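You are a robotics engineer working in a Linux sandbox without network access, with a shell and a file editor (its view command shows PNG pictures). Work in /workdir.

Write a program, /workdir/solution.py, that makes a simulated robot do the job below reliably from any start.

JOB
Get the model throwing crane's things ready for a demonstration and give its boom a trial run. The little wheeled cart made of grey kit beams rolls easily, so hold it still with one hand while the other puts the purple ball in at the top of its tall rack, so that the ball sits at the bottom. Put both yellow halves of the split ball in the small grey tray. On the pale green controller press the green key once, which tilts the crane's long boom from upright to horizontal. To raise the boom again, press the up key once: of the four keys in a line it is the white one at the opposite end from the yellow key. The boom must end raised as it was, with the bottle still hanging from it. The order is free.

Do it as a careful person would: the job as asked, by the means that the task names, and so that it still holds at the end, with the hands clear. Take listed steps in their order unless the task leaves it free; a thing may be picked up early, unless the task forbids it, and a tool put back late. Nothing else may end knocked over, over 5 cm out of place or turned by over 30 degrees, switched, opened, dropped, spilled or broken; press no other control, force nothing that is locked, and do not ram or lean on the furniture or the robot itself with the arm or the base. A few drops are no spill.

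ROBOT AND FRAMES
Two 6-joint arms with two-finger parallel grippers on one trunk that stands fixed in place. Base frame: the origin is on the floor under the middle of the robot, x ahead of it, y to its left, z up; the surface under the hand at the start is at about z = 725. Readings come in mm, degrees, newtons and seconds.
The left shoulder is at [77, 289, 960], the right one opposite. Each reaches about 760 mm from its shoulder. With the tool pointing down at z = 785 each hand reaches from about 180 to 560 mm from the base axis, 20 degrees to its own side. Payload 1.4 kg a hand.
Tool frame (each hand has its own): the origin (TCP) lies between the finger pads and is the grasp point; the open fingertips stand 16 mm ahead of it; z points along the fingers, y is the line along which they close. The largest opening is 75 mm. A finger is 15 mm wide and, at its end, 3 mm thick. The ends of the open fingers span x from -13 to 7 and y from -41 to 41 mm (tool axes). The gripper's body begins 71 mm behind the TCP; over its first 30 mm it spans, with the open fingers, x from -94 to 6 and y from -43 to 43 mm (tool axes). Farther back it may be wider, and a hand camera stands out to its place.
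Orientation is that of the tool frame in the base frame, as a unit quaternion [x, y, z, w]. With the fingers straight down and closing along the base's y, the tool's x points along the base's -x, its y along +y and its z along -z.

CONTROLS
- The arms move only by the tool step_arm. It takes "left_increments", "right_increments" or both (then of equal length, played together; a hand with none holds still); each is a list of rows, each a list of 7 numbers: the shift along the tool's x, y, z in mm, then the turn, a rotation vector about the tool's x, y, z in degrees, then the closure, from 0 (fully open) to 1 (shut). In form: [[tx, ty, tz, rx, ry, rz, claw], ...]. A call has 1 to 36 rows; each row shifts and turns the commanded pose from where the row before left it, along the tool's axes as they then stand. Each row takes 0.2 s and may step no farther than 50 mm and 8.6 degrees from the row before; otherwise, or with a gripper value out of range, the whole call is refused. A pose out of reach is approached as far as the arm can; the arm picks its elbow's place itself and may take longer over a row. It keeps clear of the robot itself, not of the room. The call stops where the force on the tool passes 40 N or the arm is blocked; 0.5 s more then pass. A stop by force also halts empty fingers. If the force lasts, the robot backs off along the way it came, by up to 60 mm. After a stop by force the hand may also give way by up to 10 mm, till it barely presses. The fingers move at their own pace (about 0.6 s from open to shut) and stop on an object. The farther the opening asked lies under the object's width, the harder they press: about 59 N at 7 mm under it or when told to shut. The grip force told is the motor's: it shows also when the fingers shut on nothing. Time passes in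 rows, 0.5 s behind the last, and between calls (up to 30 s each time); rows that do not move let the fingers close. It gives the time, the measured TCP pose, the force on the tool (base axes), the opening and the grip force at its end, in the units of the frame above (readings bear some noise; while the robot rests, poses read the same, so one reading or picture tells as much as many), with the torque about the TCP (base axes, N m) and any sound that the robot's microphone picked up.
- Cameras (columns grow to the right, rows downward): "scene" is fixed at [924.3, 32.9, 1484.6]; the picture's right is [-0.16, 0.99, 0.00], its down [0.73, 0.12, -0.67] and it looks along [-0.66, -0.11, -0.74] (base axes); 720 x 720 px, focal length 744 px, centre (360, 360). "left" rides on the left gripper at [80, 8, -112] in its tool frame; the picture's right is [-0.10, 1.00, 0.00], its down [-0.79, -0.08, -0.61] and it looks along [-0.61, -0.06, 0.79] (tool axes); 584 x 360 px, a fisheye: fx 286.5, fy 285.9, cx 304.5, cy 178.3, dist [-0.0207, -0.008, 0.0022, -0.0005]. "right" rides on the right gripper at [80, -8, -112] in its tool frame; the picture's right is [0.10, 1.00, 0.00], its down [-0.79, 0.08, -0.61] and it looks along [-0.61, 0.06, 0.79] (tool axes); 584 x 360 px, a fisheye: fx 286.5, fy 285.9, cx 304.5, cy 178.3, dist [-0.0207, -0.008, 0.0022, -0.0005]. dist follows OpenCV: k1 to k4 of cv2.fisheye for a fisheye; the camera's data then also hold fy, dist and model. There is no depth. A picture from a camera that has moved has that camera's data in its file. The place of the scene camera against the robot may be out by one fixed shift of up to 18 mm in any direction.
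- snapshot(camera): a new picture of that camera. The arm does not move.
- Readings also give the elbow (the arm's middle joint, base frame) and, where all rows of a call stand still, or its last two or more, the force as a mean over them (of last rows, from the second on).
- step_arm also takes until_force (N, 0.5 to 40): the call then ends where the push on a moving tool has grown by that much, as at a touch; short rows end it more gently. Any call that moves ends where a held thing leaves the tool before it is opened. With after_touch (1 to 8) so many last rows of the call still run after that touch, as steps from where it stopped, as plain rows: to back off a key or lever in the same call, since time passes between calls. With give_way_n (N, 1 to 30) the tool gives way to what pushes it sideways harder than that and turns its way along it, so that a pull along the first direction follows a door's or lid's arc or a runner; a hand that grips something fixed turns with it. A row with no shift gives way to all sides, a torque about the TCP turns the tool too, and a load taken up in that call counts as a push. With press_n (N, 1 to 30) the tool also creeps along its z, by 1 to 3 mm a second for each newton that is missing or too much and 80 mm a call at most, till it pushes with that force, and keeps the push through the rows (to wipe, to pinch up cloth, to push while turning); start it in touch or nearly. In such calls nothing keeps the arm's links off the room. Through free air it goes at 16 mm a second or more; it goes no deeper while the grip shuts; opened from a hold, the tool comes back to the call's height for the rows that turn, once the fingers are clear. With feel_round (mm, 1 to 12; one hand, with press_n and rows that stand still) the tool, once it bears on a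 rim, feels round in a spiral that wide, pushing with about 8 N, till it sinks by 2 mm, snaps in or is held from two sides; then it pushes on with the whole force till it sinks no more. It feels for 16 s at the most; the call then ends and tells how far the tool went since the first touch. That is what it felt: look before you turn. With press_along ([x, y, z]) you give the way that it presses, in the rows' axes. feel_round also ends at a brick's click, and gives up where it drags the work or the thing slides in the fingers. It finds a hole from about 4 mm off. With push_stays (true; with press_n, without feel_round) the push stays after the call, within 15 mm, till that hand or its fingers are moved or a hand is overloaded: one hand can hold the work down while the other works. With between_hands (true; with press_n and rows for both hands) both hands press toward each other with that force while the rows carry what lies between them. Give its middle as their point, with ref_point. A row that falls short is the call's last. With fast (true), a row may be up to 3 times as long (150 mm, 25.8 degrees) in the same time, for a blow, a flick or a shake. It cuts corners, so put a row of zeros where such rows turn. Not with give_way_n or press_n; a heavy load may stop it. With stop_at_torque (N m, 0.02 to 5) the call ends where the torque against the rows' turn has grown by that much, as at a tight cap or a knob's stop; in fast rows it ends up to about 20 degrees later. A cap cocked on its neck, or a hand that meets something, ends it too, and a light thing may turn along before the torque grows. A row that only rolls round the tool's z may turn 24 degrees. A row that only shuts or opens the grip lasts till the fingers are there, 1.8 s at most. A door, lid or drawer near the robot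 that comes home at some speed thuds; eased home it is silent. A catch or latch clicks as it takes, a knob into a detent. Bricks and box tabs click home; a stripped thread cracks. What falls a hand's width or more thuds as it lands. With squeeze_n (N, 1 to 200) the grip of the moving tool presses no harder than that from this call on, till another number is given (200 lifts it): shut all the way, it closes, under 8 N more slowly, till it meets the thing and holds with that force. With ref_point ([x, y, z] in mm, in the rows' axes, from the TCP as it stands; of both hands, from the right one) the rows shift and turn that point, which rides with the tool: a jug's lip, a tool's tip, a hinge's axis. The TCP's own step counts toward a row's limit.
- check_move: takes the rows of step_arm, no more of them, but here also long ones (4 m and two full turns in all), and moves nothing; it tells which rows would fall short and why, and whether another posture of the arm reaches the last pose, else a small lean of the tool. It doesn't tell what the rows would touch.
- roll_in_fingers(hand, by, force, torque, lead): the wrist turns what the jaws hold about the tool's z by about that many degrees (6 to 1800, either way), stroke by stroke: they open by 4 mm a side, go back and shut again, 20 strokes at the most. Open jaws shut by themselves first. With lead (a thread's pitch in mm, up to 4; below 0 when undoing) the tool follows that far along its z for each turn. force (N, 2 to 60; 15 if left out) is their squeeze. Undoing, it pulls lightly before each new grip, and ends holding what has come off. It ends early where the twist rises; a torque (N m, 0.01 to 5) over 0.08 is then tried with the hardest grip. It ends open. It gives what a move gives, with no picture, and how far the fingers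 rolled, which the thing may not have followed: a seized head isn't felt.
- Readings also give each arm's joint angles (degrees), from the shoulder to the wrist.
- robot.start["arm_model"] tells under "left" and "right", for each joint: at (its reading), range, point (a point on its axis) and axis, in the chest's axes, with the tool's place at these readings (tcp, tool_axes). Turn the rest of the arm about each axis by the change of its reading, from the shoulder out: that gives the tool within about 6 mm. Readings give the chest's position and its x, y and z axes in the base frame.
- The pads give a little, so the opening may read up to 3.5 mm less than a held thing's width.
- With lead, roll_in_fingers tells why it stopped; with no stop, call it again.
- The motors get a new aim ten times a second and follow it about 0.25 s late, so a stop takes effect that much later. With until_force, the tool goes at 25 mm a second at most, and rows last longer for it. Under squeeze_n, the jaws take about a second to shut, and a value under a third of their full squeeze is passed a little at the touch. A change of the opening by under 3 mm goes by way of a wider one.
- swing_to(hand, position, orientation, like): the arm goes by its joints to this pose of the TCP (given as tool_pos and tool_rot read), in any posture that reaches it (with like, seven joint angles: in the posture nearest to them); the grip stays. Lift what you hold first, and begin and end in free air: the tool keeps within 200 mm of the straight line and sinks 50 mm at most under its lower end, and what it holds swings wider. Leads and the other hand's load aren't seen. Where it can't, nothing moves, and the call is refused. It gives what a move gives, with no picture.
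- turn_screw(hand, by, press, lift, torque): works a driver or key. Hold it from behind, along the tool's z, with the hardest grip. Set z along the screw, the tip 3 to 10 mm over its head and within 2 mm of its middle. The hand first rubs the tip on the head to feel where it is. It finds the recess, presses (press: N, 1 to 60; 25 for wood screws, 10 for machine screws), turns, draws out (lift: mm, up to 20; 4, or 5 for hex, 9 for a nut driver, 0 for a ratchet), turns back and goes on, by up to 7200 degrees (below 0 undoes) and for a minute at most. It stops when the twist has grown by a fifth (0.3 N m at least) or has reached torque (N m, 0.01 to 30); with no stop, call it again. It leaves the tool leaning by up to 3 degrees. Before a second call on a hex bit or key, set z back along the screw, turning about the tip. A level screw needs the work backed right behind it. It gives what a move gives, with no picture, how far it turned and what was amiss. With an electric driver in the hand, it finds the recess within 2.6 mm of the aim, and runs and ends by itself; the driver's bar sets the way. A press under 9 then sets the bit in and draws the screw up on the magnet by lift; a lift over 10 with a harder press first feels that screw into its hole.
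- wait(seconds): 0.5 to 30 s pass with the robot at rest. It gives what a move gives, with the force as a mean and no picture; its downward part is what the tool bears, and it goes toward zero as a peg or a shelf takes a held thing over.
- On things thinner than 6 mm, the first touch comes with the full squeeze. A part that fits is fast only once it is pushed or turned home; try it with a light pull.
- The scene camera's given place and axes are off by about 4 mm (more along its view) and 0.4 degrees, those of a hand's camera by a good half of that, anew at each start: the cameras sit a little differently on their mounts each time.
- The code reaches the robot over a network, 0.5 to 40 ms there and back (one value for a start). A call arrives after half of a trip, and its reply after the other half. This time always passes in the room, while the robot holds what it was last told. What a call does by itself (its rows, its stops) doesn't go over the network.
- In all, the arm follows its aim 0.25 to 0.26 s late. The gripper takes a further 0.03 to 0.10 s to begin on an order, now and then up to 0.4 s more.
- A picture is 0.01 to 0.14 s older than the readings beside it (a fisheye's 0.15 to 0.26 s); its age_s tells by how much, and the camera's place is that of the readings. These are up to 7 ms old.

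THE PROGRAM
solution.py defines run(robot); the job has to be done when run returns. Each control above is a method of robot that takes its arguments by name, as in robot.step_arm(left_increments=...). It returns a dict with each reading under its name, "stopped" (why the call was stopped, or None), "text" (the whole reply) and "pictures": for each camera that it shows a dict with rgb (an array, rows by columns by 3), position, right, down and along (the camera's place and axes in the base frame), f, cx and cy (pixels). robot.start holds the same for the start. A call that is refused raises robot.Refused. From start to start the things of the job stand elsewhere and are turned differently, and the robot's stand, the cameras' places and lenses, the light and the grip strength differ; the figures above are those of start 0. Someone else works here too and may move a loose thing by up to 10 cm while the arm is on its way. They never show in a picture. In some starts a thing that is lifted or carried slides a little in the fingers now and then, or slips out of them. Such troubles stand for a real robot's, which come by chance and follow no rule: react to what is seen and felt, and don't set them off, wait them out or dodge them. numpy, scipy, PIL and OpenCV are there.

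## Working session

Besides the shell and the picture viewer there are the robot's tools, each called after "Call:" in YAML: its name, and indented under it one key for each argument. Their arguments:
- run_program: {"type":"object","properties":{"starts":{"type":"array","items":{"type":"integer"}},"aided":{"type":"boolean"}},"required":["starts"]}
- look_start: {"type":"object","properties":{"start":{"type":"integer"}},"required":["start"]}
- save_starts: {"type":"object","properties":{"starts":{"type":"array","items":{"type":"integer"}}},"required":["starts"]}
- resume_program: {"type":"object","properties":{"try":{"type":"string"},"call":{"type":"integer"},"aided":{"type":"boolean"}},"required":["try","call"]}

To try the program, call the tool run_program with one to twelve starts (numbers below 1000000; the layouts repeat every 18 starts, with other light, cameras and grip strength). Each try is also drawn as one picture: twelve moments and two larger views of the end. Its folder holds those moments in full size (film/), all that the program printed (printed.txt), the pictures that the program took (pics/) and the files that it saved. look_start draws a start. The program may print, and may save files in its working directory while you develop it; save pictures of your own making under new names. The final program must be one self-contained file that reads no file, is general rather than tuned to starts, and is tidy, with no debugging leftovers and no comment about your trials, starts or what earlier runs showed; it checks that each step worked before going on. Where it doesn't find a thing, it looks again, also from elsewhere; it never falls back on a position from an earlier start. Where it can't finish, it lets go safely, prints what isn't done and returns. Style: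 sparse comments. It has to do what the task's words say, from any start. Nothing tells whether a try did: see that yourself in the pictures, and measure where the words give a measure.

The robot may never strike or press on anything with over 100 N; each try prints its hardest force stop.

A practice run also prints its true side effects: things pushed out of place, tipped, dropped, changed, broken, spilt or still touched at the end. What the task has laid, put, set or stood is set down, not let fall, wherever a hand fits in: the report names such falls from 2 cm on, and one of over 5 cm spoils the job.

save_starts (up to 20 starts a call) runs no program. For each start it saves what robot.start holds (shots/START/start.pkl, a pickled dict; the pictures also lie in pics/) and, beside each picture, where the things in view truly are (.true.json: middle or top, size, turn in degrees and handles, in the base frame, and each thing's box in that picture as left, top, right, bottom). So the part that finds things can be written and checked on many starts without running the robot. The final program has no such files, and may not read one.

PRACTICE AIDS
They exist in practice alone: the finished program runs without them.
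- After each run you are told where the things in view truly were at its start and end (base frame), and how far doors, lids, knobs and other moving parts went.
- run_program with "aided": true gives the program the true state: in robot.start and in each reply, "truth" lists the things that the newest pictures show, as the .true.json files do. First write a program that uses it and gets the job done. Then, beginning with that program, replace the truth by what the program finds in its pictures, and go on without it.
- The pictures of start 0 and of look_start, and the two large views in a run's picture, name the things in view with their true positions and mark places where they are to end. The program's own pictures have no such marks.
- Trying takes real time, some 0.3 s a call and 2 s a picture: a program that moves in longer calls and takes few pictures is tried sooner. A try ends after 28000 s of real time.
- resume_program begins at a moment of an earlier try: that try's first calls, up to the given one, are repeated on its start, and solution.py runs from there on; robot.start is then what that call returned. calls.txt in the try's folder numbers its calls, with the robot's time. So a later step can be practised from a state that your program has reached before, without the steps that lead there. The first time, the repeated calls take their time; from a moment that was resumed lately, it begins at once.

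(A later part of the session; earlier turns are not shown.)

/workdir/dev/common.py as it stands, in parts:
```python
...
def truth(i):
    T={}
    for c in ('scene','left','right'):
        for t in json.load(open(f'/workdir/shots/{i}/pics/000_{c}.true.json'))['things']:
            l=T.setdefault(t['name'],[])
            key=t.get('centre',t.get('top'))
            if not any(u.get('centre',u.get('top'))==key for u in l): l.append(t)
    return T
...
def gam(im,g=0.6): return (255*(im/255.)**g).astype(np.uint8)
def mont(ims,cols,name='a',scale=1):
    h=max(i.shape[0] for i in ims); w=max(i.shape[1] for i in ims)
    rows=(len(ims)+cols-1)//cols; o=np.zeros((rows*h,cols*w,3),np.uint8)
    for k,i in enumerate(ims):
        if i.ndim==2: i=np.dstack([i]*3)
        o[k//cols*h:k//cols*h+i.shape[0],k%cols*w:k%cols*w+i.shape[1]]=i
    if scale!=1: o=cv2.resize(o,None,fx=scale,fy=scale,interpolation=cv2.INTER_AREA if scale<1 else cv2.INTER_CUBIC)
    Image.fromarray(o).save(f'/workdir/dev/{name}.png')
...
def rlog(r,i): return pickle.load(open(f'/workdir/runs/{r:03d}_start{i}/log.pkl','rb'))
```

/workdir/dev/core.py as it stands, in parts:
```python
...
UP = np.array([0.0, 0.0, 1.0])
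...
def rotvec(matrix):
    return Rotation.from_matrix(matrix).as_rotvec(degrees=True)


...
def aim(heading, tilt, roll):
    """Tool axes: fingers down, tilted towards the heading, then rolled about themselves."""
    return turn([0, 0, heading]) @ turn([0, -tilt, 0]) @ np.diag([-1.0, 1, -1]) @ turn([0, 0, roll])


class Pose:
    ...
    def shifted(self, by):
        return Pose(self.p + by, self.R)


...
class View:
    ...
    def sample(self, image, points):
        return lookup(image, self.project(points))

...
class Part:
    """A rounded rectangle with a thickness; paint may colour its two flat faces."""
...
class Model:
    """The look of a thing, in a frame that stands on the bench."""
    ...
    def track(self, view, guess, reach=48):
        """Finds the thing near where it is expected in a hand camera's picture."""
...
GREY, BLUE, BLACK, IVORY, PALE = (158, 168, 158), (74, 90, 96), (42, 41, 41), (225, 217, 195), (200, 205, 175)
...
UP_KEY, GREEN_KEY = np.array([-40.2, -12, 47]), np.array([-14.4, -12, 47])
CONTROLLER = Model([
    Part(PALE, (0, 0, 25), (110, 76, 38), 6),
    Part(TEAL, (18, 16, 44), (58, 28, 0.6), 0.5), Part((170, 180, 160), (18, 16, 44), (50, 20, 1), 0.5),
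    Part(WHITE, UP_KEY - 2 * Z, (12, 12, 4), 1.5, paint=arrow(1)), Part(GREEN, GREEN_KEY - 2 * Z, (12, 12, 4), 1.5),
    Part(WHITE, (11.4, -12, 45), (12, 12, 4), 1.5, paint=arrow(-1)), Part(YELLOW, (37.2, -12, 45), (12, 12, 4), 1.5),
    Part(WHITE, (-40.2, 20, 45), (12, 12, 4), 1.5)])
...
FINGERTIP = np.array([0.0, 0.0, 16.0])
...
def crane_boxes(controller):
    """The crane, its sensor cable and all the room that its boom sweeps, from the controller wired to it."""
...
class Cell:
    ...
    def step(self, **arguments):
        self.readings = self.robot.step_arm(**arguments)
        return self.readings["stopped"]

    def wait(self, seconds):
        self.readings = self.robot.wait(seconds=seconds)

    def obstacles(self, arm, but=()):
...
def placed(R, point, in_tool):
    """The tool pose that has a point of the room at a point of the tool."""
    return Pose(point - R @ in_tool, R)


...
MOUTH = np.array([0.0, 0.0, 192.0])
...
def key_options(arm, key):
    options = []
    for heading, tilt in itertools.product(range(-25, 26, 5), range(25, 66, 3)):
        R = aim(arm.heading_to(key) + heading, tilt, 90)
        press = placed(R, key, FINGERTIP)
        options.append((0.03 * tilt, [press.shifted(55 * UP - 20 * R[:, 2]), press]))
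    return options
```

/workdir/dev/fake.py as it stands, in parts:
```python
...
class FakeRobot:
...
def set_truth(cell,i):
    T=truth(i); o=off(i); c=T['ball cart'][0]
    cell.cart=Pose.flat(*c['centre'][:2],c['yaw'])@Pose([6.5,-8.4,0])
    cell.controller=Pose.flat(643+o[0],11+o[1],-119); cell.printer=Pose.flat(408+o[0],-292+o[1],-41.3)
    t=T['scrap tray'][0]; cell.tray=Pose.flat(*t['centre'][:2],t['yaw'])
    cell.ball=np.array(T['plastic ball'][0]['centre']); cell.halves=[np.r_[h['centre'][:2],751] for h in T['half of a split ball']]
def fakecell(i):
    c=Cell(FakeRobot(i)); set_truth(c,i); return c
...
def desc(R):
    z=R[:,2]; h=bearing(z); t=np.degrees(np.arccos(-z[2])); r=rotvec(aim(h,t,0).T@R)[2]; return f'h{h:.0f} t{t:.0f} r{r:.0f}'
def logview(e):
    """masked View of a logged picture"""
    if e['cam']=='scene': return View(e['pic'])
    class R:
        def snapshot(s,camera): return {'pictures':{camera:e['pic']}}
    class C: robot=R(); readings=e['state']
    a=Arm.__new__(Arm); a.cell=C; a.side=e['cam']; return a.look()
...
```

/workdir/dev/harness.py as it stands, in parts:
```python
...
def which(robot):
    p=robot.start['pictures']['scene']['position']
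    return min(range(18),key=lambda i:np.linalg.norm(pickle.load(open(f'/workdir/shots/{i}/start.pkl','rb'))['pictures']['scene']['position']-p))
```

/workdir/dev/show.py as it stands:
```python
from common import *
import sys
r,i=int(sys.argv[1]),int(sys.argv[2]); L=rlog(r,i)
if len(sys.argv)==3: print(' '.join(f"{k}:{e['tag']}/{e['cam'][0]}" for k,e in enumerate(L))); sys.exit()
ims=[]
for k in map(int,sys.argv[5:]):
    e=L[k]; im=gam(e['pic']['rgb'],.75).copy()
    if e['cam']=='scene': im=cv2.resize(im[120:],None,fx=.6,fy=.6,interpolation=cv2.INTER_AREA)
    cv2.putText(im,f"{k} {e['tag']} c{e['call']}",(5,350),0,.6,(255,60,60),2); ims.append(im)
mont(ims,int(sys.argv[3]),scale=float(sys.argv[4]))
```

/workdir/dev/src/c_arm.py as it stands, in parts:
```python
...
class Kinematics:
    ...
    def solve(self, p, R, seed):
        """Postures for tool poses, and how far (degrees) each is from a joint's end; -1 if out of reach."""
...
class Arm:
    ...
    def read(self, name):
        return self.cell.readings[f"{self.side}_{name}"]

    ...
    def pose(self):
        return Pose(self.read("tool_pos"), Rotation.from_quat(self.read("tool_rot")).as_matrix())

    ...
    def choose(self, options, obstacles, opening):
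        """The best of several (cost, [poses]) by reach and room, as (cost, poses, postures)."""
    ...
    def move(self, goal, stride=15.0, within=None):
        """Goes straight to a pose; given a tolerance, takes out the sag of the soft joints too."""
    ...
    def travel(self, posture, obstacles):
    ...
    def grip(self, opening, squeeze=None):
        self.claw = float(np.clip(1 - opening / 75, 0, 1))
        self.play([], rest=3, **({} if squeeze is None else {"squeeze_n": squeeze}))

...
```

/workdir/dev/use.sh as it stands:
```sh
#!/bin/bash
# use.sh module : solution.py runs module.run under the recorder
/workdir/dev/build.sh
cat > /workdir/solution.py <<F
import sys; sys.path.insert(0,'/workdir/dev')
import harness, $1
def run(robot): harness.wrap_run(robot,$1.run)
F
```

View /workdir/dev/b.png

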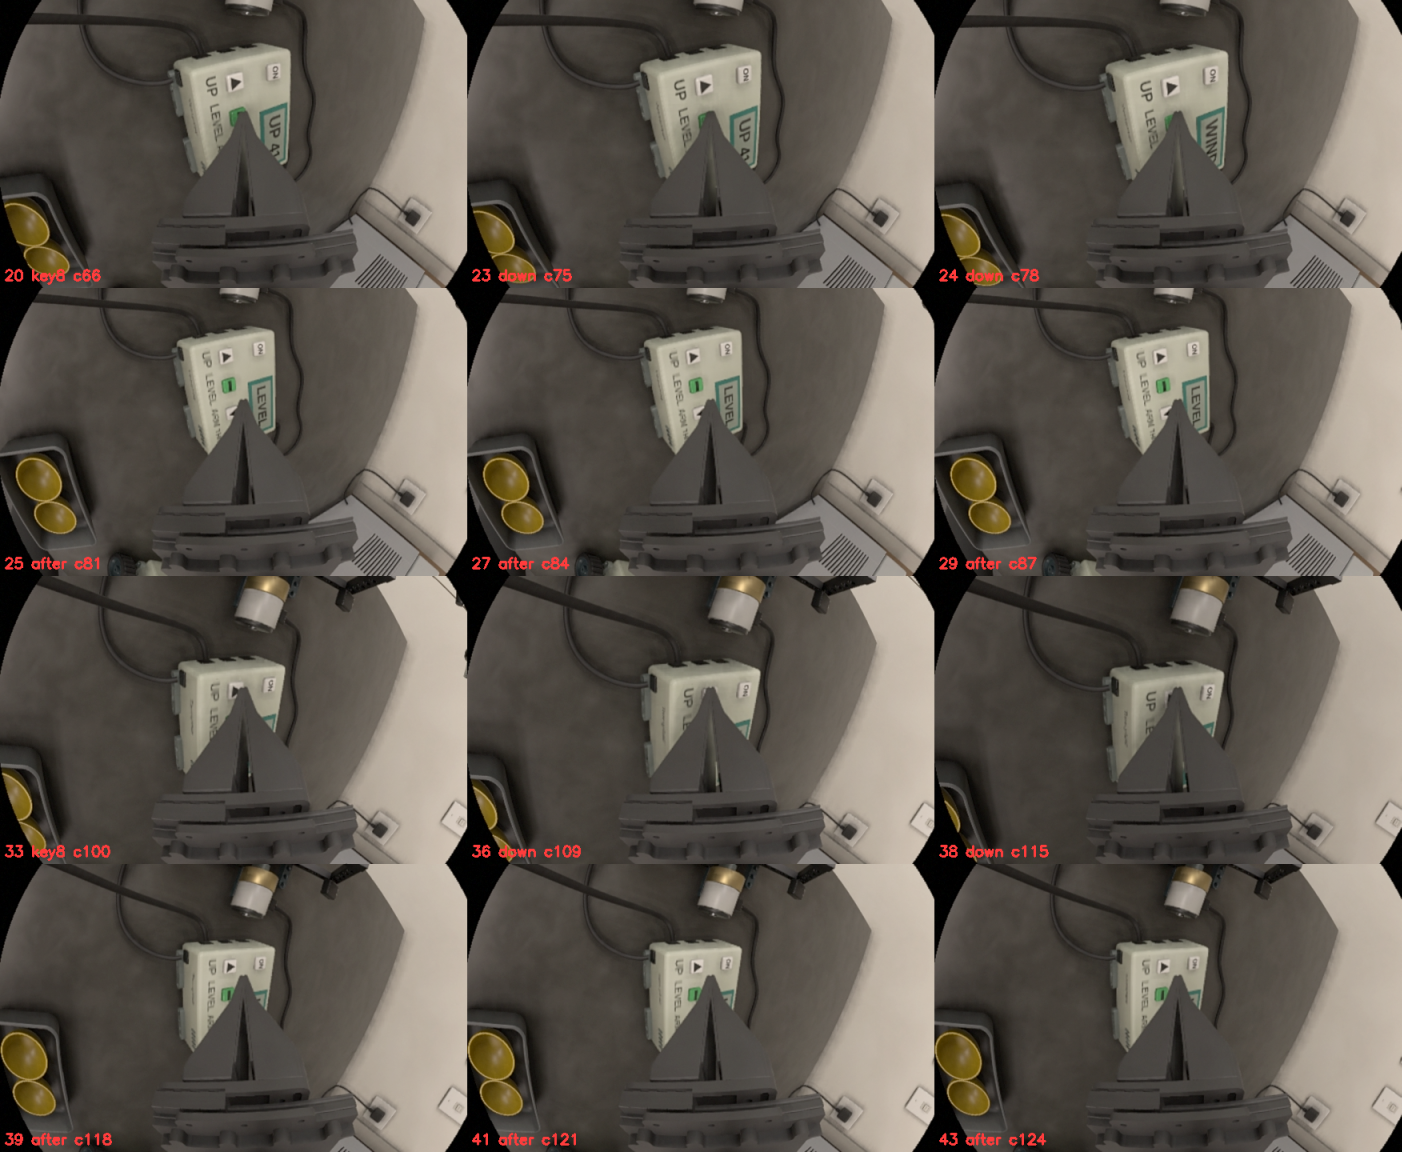

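View /workdir/dev/a.png

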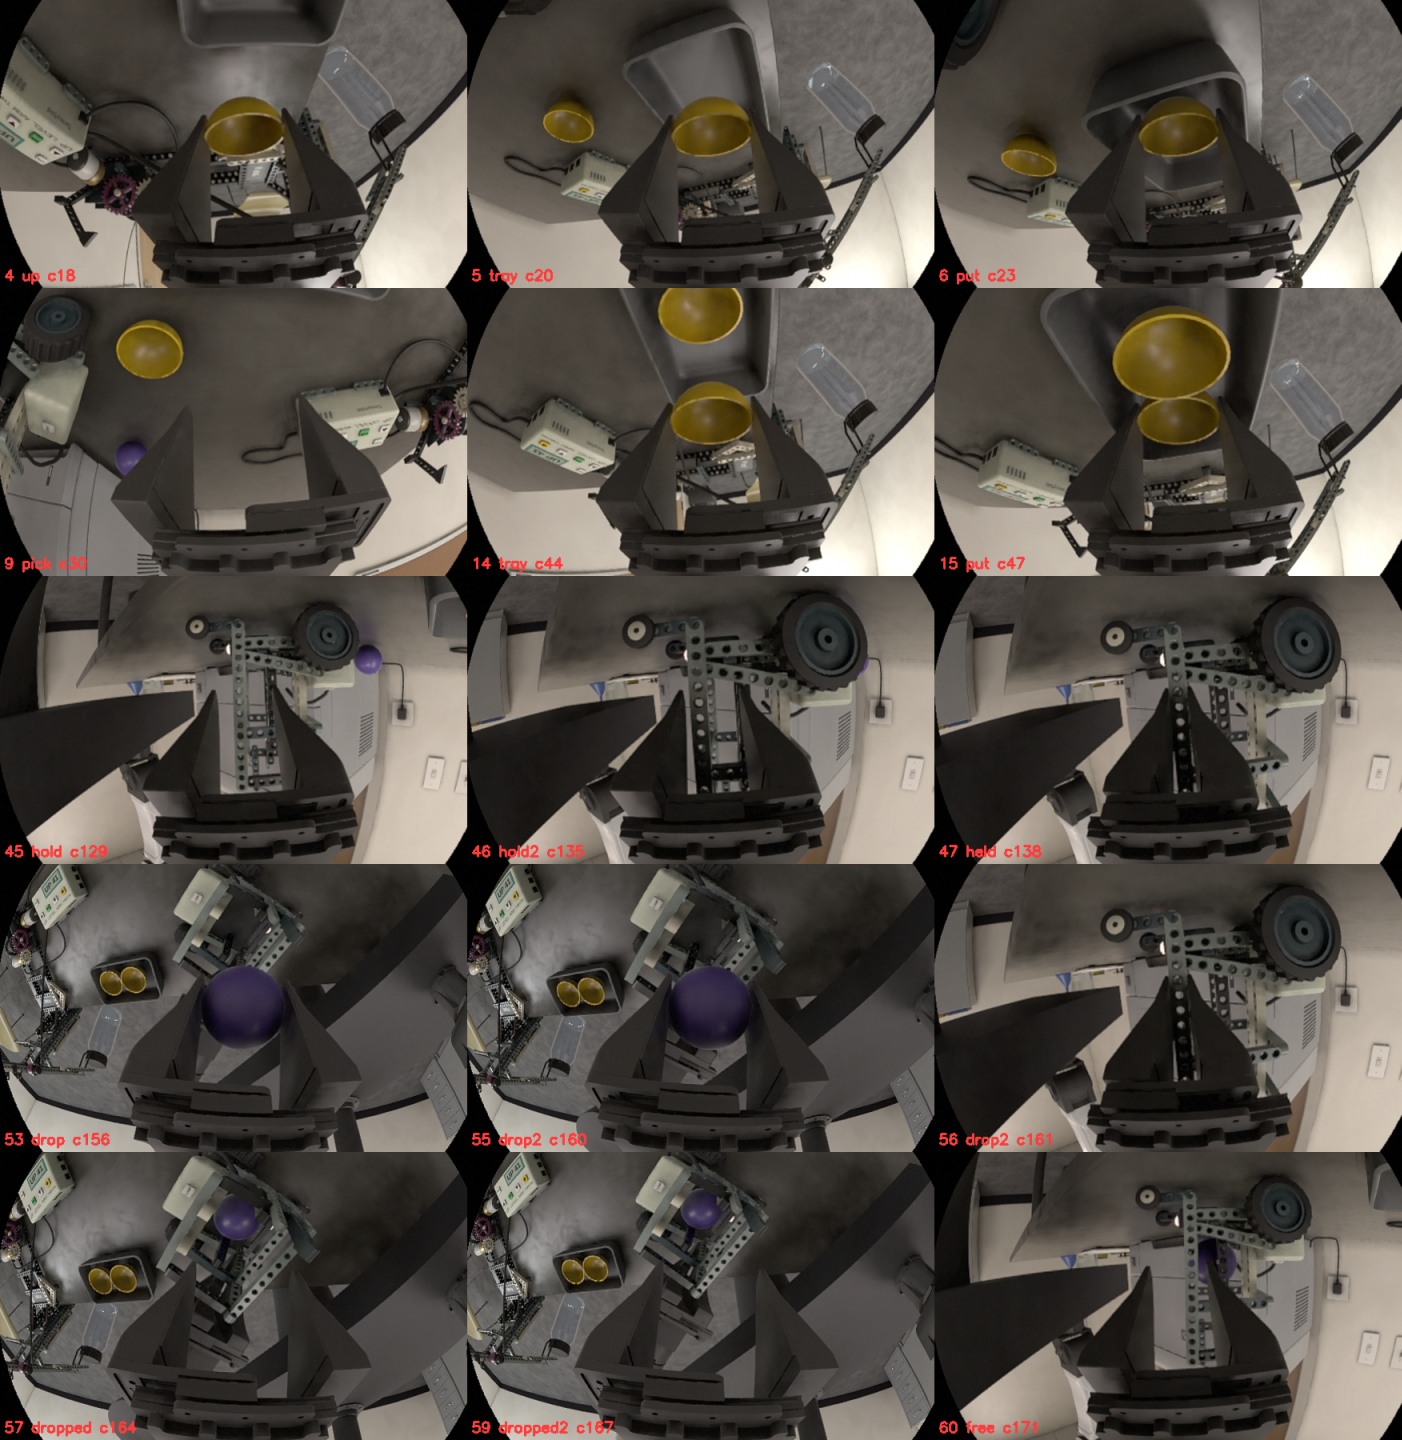

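```bash
cd /workdir/dev
cat > x3.py <<'E'
from fake import *
import harness
def run(robot):
    c=Cell(robot); set_truth(c,harness.which(robot)); L,R=c.left,c.right
    def look(arm,tag): robot.tag=tag; return arm.look()
    def st(arm,tag): print(len(robot.calls),tag,c.readings['clock'],arm.pose.p,'cmd-',arm.command.p-arm.pose.p,'F',arm.read('force'))
    q,_=R.kin.solve(np.array([[230,-200,1010.]]),aim(15,0,0)[None],R.joints); R.travel(q[0],c.obstacles(R))
    L.grip(0); ctl=c.controller
    profiles=[(2,15,1),(6,5,1),(10,3,1),(15,2,2),(8,5,0),(6,4,0),(10,4,1),None,None]
    for key in (GREEN_KEY,UP_KEY):
        _,(above,press),q=L.choose(key_options(L,c.controller(key)),c.obstacles(L,('crane',))+crane_boxes(c.controller)[1:],0); print(desc(press.R))
        L.travel(q[0],c.obstacles(L))
        for h in (22,8):
            ctl,s=CONTROLLER.track(look(L,'key'),ctl); print('ctl',s,ctl(key)-c.controller(key),rotvec(ctl.R@c.controller.R.T))
            L.move(placed(press.R,ctl(key+h*UP),FINGERTIP),within=1.5); st(L,'over')
        for k,pr in enumerate(profiles):
            if k: L.move(placed(press.R,ctl(key+8*UP),FINGERTIP),within=1.5)
            st(L,'over'); d=-UP@L.command.R
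            if pr:
                s,n,hold=pr; rows=[[*(d*s),0,0,0,1]]*n+[[0]*6+[1]]*hold+[[*(-d*(s*n+20)/2),0,0,0,1]]*2
                c.step(left_increments=[list(map(float,r)) for r in rows]); L.command=L.command.shifted(20*UP)
            else:
                rows=[[*(d*5),0,0,0,1]]*9+[[*(-d*20),0,0,0,1]]*2
                c.step(left_increments=[list(map(float,r)) for r in rows],until_force=(4,6)[k%2],after_touch=2); c.wait(1); L.command=Pose(L.pose.p,L.command.R)
            print(pr,[l for l in robot.calls[-1 if pr else -2][2]['text'].split('\n') if not l.startswith(('left_','right_','chest','clock','left j','right j'))]); st(L,'end')
        L.move(above); look(L,'after')
E
./use.sh x3
```

```text
(no output)
```

Call:
run_program:
  starts: [1]
  aided: true

```text
start 1: the program ran to its end; ended at 135 s after 85 calls; force stops 0; side effects: none; picture: runs/008_start1/film.png
truly, at the start (base frame, mm): ball cart middle [424.0, -144.0, 834.0], turned -105.0 degrees; plastic ball middle [589.0, -303.0, 751.0], turned 25.0 degrees; cart ball rack top [414.0, -147.0, 770.0], turned -105.0 degrees; half of a split ball middle [550.0, 150.0, 738.0], turned 45.0 degrees; grey scrap tray top [483.0, 53.0, 728.0], turned -69.0 degrees; half of a split ball middle [551.0, -88.0, 738.0], turned 39.0 degrees; level key middle [675.0, -6.0, 770.0], slid to -0.0 (shut 0.0, open 2.0); up key middle [687.0, 17.0, 770.0], slid to -0.0 (shut 0.0, open 2.0); ball gate middle [384.0, -136.0, 781.0], turned to 0.0 degrees (shut 0.0, open 95.0); cart lamp key middle [479.0, -158.0, 796.0], slid to -0.0 (shut 0.0, open 2.0); cart front wheel middle [341.0, -177.0, 736.0], turned to 0.0 degrees (shut 0.0, open 360.0); cart wheel middle [441.0,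 -218.0, 753.0], turned to 0.0 degrees (shut 0.0, open 360.0); cart front wheel middle [369.0, -74.0, 736.0], turned to 0.0 degrees (shut 0.0, open 360.0); cart wheel middle [476.0, -88.0, 753.0], turned to 0.0 degrees (shut 0.0, open 360.0); scrap tray middle [483.0, 53.0, 742.0], turned -69.0 degrees; printer front flap middle [315.0, -491.0, 935.0], turned to -0.0 degrees (shut 0.0, open 88.0)
truly, at the end (base frame, mm): ball cart middle [424.0, -144.0, 834.0], turned -105.0 degrees; plastic ball middle [589.0, -303.0, 751.0], turned 25.0 degrees; cart ball rack top [414.0, -147.0, 770.0], turned -105.0 degrees; half of a split ball middle [550.0, 150.0, 738.0], turned 45.0 degrees; grey scrap tray top [483.0, 53.0, 728.0], turned -69.0 degrees; half of a split ball middle [551.0, -88.0, 738.0], turned 39.0 degrees; level key middle [679.0, -3.0, 770.0], slid to -0.0 (shut 0.0, open 2.0); up key middle [693.0, 20.0, 770.0], slid to -0.0 (shut 0.0, open 2.0); arm key middle [665.0, -26.0, 770.0], slid to -0.0 (shut 0.0, open 2.0); controller power key middle [720.0, 3.0, 770.0], slid to -0.0 (shut 0.0, open 2.0); throw key middle [652.0, -48.0, 770.0], slid to -0.0 (shut 0.0, open 2.0); crane controller middle [682.0, -22.0, 747.0], turned -121.0 degrees; winch motor cable middle [663.0, 119.0, 744.0]; angle sensor cable middle [626.0, 149.0, 811.0]; winch motor pinion middle [717.0, 133.0, 775.0], turned to 1059.2 degrees (shut 0.0, open 360.0); boom catch middle [809.0, 62.0, 787.0], turned to -0.0 degrees (shut 0.0, open 20.0)
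truly, parts that move: level key slides from 0 (shut) to 2 (open) mm: -0 at the start, -0 to -0 on the way, -0 at the end; up key slides from 0 (shut) to 2 (open) mm: -0 at the start, -0 to -0 on the way, -0 at the end; ball gate turns from 0 (shut) to 95 (open) degrees: 0 at the start, 0 to 0 on the way, 0 at the end; cart lamp key slides from 0 (shut) to 2 (open) mm: -0 at the start, -0 to -0 on the way, -0 at the end; cart front wheel turns from 0 (shut) to 360 (open) degrees: 0 at the start, 0 to 0 on the way, 0 at the end; cart wheel turns from 0 (shut) to 360 (open) degrees: 0 at the start, 0 to 0 on the way, 0 at the end; cart front wheel turns from 0 (shut) to 360 (open) degrees: 0 at the start, 0 to 0 on the way, 0 at the end; cart wheel turns from 0 (shut) to 360 (open) degrees: 0 at the start, 0 to 0 on the way, 0 at the end
1] F [-1.2, 0.5, 1.8]
None ['a touch in row 2; it went on from row 10']
83 end 133.7 [656.1  12.5 843.3] cmd- [0. 0. 0.] F [5.0, -2.9, -0.9]
real 205
```

```bash
cd /workdir/runs/008_start1; grep -v '!!' out.txt | cut -c1-330
```

```text
h-27 t52 r90
ctl 0.42300140857696533 [-6.9 -4.9 20.7] [-3.5 -3.   1.9]
6 over 14.5 [654.9  -4.1 825.5] cmd- [ 1.5 -1.5 -3.1] F [-4.4, 4.2, 2.9]
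ctl 0.4359748065471649 [-9.3 -8.9 18.6] [-3.4 -3.8  2.3]
9 over 18.8 [653.4  -9.6 809.5] cmd- [ 0.4 -1.5 -3.1] F [-4.5, 4.1, 2.8]
9 over 18.8 [653.4  -9.6 809.5] cmd- [ 0.4 -1.5 -3.1] F [-4.5, 4.1, 2.8]
(2, 15, 1) ['heard: click']
10 end 22.9 [652.8  -9.  813.4] cmd- [ 1.  -2.1 13. ] F [3.1, -2.3, -3.5]
13 over 27.1 [653.3  -9.7 809.6] cmd- [-1.6  1.  -9.2] F [0.1, 0.3, 2.1]
(6, 5, 1) ['heard: click, click']
14 end 29.2 [649.1  -6.9 806.8] cmd- [ 2.6 -1.8 13.6] F [2.4, -1.5, -2.7]
18 over 34.4 [653.8  -9.2 808.5] cmd- [-0.9  1.1 -9.1] F [-0.4, -1.0, 1.4]
(10, 3, 1) ['heard: click']
19 end 36.1 [651.8  -7.6 807.6] cmd- [ 1.1 -0.5 11.8] F [8.6, -5.3, -4.5]
24 over 42.7 [654.2  -9.7 809.5] cmd- [-1.8  0.8 -7.4] F [1.6, -0.1, 1.4]
(15, 2, 2) ['heard: click']
25 end 44.4 [650.8  -8.2 810.5] cmd- [ 1.6 -0.7 11.6] F [8.4, -5.4, -3.8]
27 over 47.0 [652.8  -9.3 809. ] cmd- [ 1.2 -0.5 -3.5] F [-5.7, 3.5, 1.9]
(8, 5, 0) ['heard: click']
28 end 48.9 [654.4  -8.7 816. ] cmd- [-0.4 -1.1  9.5] F [5.7, -2.7, -3.1]
32 over 54.4 [653.9  -9.7 808.6] cmd- [-2.3  1.8 -9.4] F [0.6, 0.3, 2.7]
(6, 4, 0) ['heard: click']
33 end 56.1 [650.3  -7.7 807.1] cmd- [ 1.3 -0.2 12.1] F [7.2, -5.1, -3.9]
37 over 61.4 [652.8 -10.1 808.3] cmd- [-0.7  1.7 -7. ] F [1.2, -1.3, 1.3]
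(10, 4, 1) ['heard: click, click, click, click']
38 end 63.3 [648.8  -7.  809. ] cmd- [ 3.3 -1.4 12.3] F [7.4, -4.7, -3.9]
40 over 65.9 [653.2  -9.4 809.7] cmd- [ 2.2 -1.  -3.7] F [-5.9, 3.5, 1.8]
None ['a touch in row 3; it went on from row 10']
42 end 69.4 [652.   -8.2 831.3] cmd- [0. 0. 0.] F [0.7, 0.6, -1.2]
44 over 72.4 [655.5 -11.9 815. ] cmd- [ -4.5   3.9 -23.4] F [-0.5, 0.5, 2.5]
None ['a touch in row 2; it went on from row 10']
46 end 75.7 [651.4  -8.1 841.1] cmd- [0. 0. 0.] F [-0.6, 1.2, -1.7]
h-9 t61 r90
ctl 0.41835471987724304 [-11.8  -9.2  19.1] [-4.3 -3.7  2.3]
53 over 85.3 [662.2   9.2 825.2] cmd- [ -5.5   3.1 -23.4] F [1.8, -0.8, 1.7]
ctl 0.40864190459251404 [-15.6  -7.4  19.1] [-6.1 -2.9  2.8]
56 over 89.4 [658.1  10.7 816.1] cmd- [ -4.8   3.2 -24.1] F [0.8, 0.7, 2.6]
56 over 89.4 [658.1  10.7 816.1] cmd- [ -4.8   3.2 -24.1] F [0.8, 0.7, 2.6]
(2, 15, 1) []
57 end 93.5 [656.1  14.5 816.2] cmd- [-2.8 -0.6 -4.2] F [3.1, -2.3, -3.3]
59 over 96.3 [659.5  11.  815.9] cmd- [ -6.1   2.  -25.7] F [-1.2, 1.0, 2.5]
(6, 5, 1) []
60 end 98.4 [656.2  13.  815.1] cmd- [-2.8 -0.  -4.9] F [1.6, -1.8, -3.6]
62 over 101.0 [660.5  10.1 820.4] cmd- [ -7.    2.7 -27.7] F [1.3, -1.1, 1.4]
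(10, 3, 1) []
63 end 102.8 [656.6  12.4 818.5] cmd- [-3.1  0.4 -5.8] F [6.0, -5.4, -2.3]
65 over 105.6 [660.8   9.4 817.9] cmd- [ -6.7   3.8 -26.6] F [0.8, 0.5, 0.6]
(15, 2, 2) []
66 end 107.3 [657.2  11.4 816.3] cmd- [-3.1  1.8 -5. ] F [2.7, -1.8, -4.4]
68 over 109.9 [660.9   9.3 821. ] cmd- [ -7.1   4.  -27.8] F [0.8, -0.8, 2.1]
(8, 5, 0) []
69 end 111.9 [655.8  12.9 818.9] cmd- [-2.   0.4 -5.7] F [10.1, -6.9, -4.7]
71 over 114.8 [659.8   9.8 816.9] cmd- [ -5.1   3.6 -26.6] F [-0.9, 0.1, 2.1]
(6, 4, 0) []
72 end 116.5 [657.   12.  814.4] cmd- [-2.3  1.4 -4.1] F [2.2, -1.5, -2.2]
74 over 119.1 [660.7   9.4 820.2] cmd- [ -6.9   4.4 -26.1] F [-0.7, -0.5, 1.9]
(10, 4, 1) []
75 end 121.0 [656.5  12.  821.1] cmd- [-2.7  1.8 -7. ] F [7.8, -5.6, -4.0]
76 over 122.3 [661.7   8.6 831.5] cmd- [ -4.5   3.1 -24.7] F [-5.4, 3.2, 2.0]
None ['a touch in row 4; it went on from row 10']
78 end 126.0 [661.1   9.9 850.5] cmd- [0. 0. 0.] F [4.3, -2.9, -2.3]
81 over 130.4 [656.8  11.8 807.2] cmd- [ -0.9   1.8 -16.1] F [-1.2, 0.5, 1.8]
None ['a touch in row 2; it went on from row 10']
83 end 133.7 [656.1  12.5 843.3] cmd- [0. 0. 0.] F [5.0, -2.9, -0.9]
real 205
```

```bash
cd /workdir/dev
cat > ortho.py <<'E'
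from fake import *
def ortho(v,pose,xr,yr,z,res=5,axes=(0,1,2)):
    a,b=np.meshgrid(np.arange(*xr,1/res),np.arange(yr[1],yr[0],-1/res)); P=np.zeros(a.shape+(3,)); P[...,axes[0]]=a; P[...,axes[1]]=b; P[...,axes[2]]=z
    im=gam(v.sample(v.rgb,pose(P)),.8).copy()
    for x in range(-200,201,10):
        if xr[0]<=x<xr[1]:
            u=int((x-xr[0])*res); im[:8,u]=(255,0,0); im[::int(res*10),u]=(255,0,0)
            if x%20==0: cv2.putText(im,str(x),(u-8,20),0,.35,(255,255,0))
    for y in range(-200,251,10):
        if yr[0]<y<=yr[1]:
            w=int((yr[1]-y)*res); im[w,:8]=(255,0,0)
            if y%20==0: cv2.putText(im,str(y),(9,w+4),0,.35,(255,255,0))
    return im
E
cat > /tmp/v.py <<'E'
import sys; sys.path.insert(0,'/workdir/dev')
from ortho import *
for i in (0,1):
  for n,l in truth(i).items():
    if 'key' in n or 'contr' in n: print(n,l[0]['centre'],l[0]['size'],l[0].get('yaw'))
K=Model(CONTROLLER.parts[3:]+[Part(PALE,(0,0,25),(200,200,38),6)])
ims=[]
for r,i,k in ((5,3,0),(5,16,0),(5,3,1),(8,1,0)):
    e=rlog(r,i)[k]; v=logview(e); c=fakecell(i); p,s=CONTROLLER.track(v,c.controller); print(s,p.p-c.controller.p,rotvec(p.R@c.controller.R.T))
    ims.append(ortho(v,p,(-70,70),(-60,50),45.5))
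mont(ims,2)
E
python3 /tmp/v.py
```

```text
Traceback (most recent call last):
  File "/tmp/v.py", line 5, in <module>
    if 'key' in n or 'contr' in n: print(n,l[0]['centre'],l[0]['size'],l[0].get('yaw'))
                                                          ~~~~^^^^^^^^
KeyError: 'size'
```

View /workdir/dev/a.png

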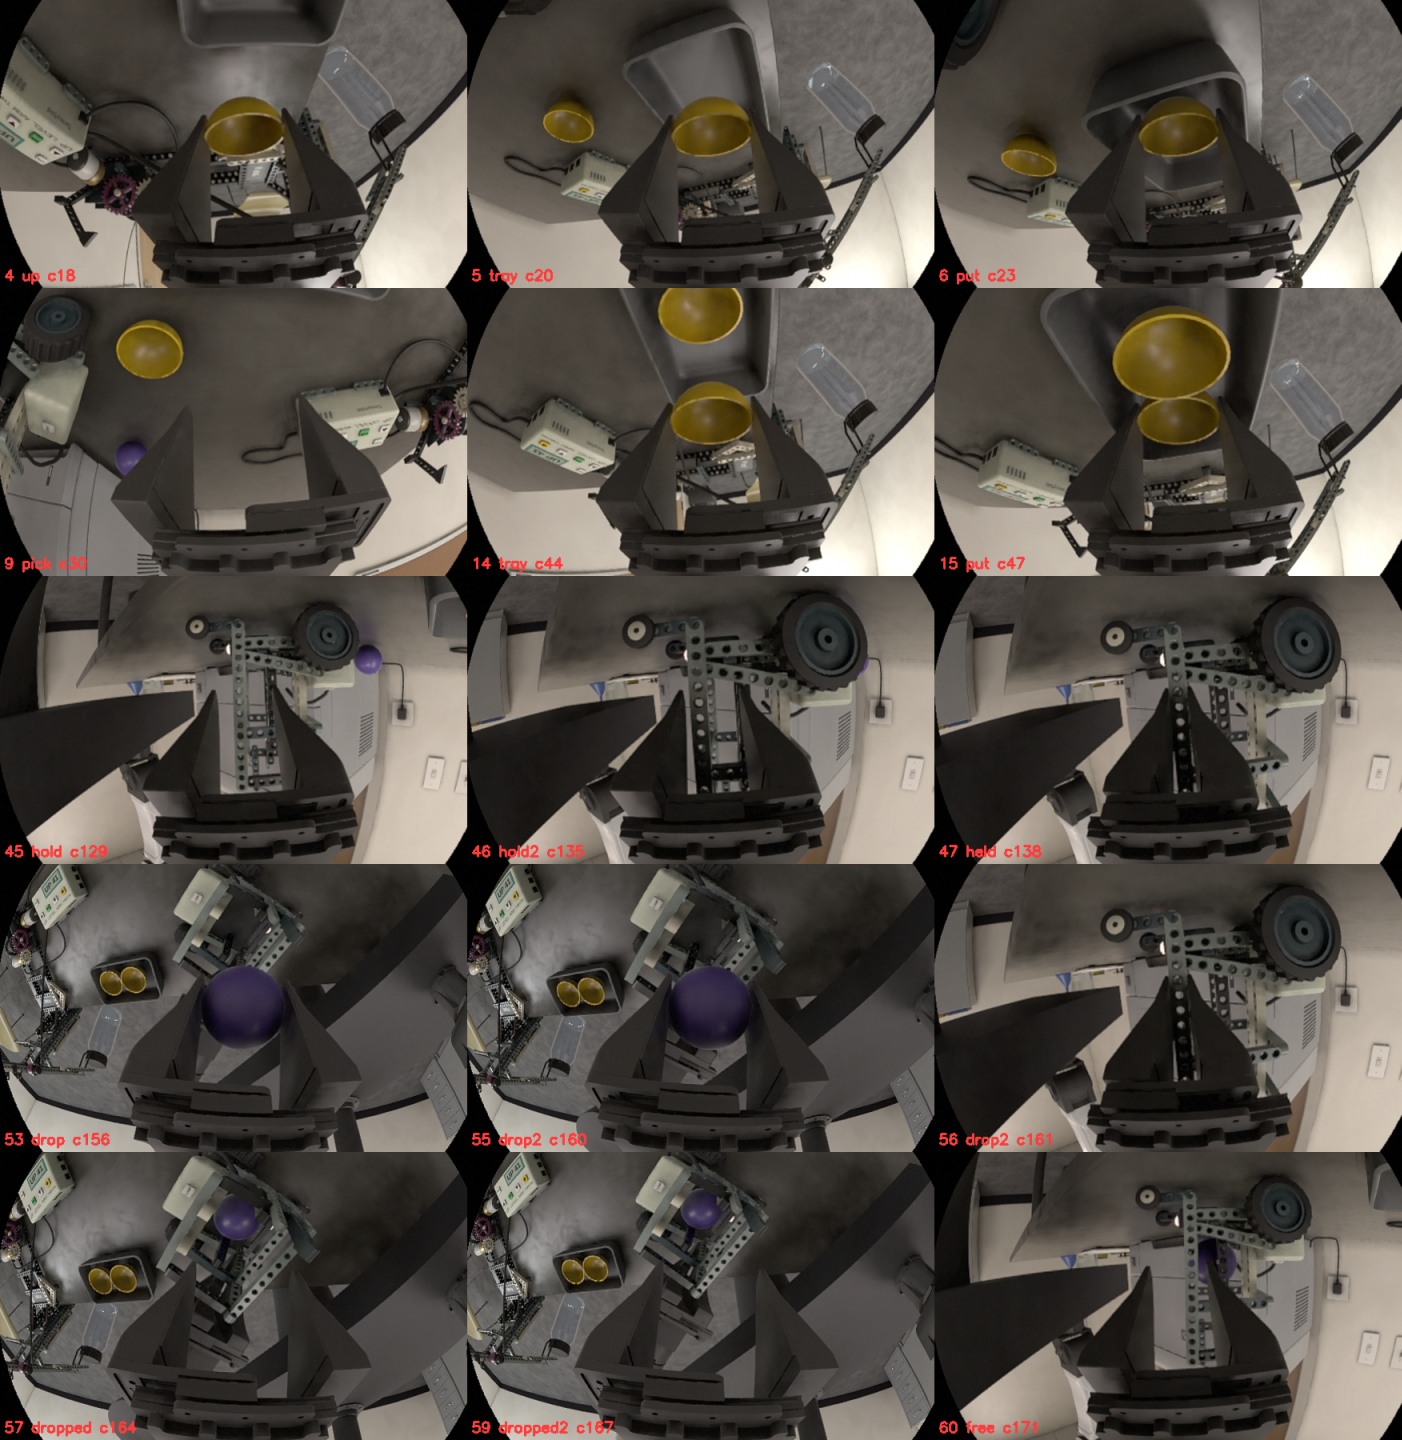

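```bash
cd /workdir/dev; cat > /tmp/v.py <<'E'
import sys; sys.path.insert(0,'/workdir/dev')
from ortho import *
seen=set()
for i in range(18):
  for n,l in truth(i).items():
    if n not in seen: seen.add(n); print(n,{k:v for k,v in l[0].items() if k not in('name','box')},off(i)[:2])
ims=[]
for r,i,k in ((5,3,0),(5,16,0),(5,3,1),(8,1,0)):
    e=rlog(r,i)[k]; v=logview(e); c=fakecell(i); p,s=CONTROLLER.track(v,c.controller); print(s,p.p-c.controller.p,rotvec(p.R@c.controller.R.T))
    ims.append(ortho(v,p,(-70,70),(-60,50),45.5,4))
mont(ims,2)
E
python3 /tmp/v.py | cut -c1-220
```

```text
ball cart {'centre': [323.0, -133.0, 834.0], 'size': [116.0, 151.0, 205.0], 'yaw': -87.0, 'tilt': 0, 'foot_top_z': [731.0, 936.0]} [0. 0.]
plastic ball {'centre': [499.0, -235.0, 751.0], 'size': [52.0, 52.0, 52.0], 'yaw': -77.0, 'tilt': 0, 'foot_top_z': [725.0, 777.0]} [0. 0.]
cart ball rack {'top': [315.0, -140.0, 770.0], 'size': [56.0, 56.0], 'yaw': -87.0} [0. 0.]
half of a split ball {'centre': [525.0, 155.0, 738.0], 'size': [52.0, 49.0, 26.0], 'yaw': -55.0, 'tilt': 0, 'foot_top_z': [725.0, 751.0]} [0. 0.]
grey scrap tray {'top': [431.0, 78.0, 728.0], 'size': [122.0, 67.0], 'yaw': -135.0} [0. 0.]
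level key {'centre': [640.0, 30.0, 770.0], 'handles': [[640.0, 30.0, 772.0]], 'moves': 'slides', 'axis': [0.0, 0.0, -1.0], 'now': -0.0, 'shut_open': [0.0, 2.0]} [0. 0.]
up key {'centre': [652.0, 52.0, 770.0], 'handles': [[652.0, 52.0, 772.0]], 'moves': 'slides', 'axis': [0.0, 0.0, -1.0], 'now': -0.0, 'shut_open': [0.0, 2.0]} [0. 0.]
ball gate {'centre': [282.0, -138.0, 781.0], 'handles': [[278.0, -115.0, 781.0]], 'moves': 'turns', 'axis': [0.0, 0.0, 1.0], 'pivot': [284.0, -174.0, 781.0], 'now': 0.0, 'shut_open': [0.0, 95.0]} [0. 0.]
cart lamp key {'centre': [379.0, -130.0, 796.0], 'handles': [[379.0, -130.0, 798.0]], 'moves': 'slides', 'axis': [0.0, 0.0, -1.0], 'now': -0.0, 'shut_open': [0.0, 2.0]} [0. 0.]
cart wheel {'centre': [362.0, -198.0, 753.0], 'moves': 'turns', 'axis': [0.05, -1.0, 0.0], 'pivot': [362.0, -198.0, 753.0], 'now': 0.0, 'shut_open': [0.0, 360.0]} [0. 0.]
cart front wheel {'centre': [254.0, -190.0, 736.0], 'moves': 'turns', 'axis': [0.05, -1.0, 0.0], 'pivot': [254.0, -190.0, 736.0], 'now': 0.0, 'shut_open': [0.0, 360.0]} [0. 0.]
scrap tray {'centre': [431.0, 78.0, 742.0], 'size': [140.0, 85.0, 35.0], 'yaw': -135.0, 'tilt': 0, 'foot_top_z': [725.0, 760.0]} [0. 0.]
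angle sensor cable {'centre': [586.0, 183.0, 810.0], 'corners': [[656.0, 83.0, 739.0], [527.0, 295.0, 892.0], [524.0, 289.0, 892.0], [653.0, 71.0, 739.0]], 'top_z': 892.0} [0. 0.]
printer front flap {'centre': [315.0, -491.0, 935.0], 'handles': [[190.0, -626.0, 1013.0], [431.0, -350.0, 1013.0]], 'moves': 'turns', 'axis': [-0.66, -0.75, 0.0], 'pivot': [307.0, -484.0, 838.0], 'now': -0.0, 'shut_open
0.4842243790626526 [-0.8 10.1 -5.5] [ 1.1  1.1 -1.1]
0.5020514726638794 [ 1.2 -5.1 12. ] [-3.1 -1.3  1.1]
0.5199187994003296 [ 0.2  7.7 -1.7] [-1.1  2.4 -1.5]
0.42300140857696533 [-3.9 -7.5 22.2] [-3.5 -3.   1.9]
```

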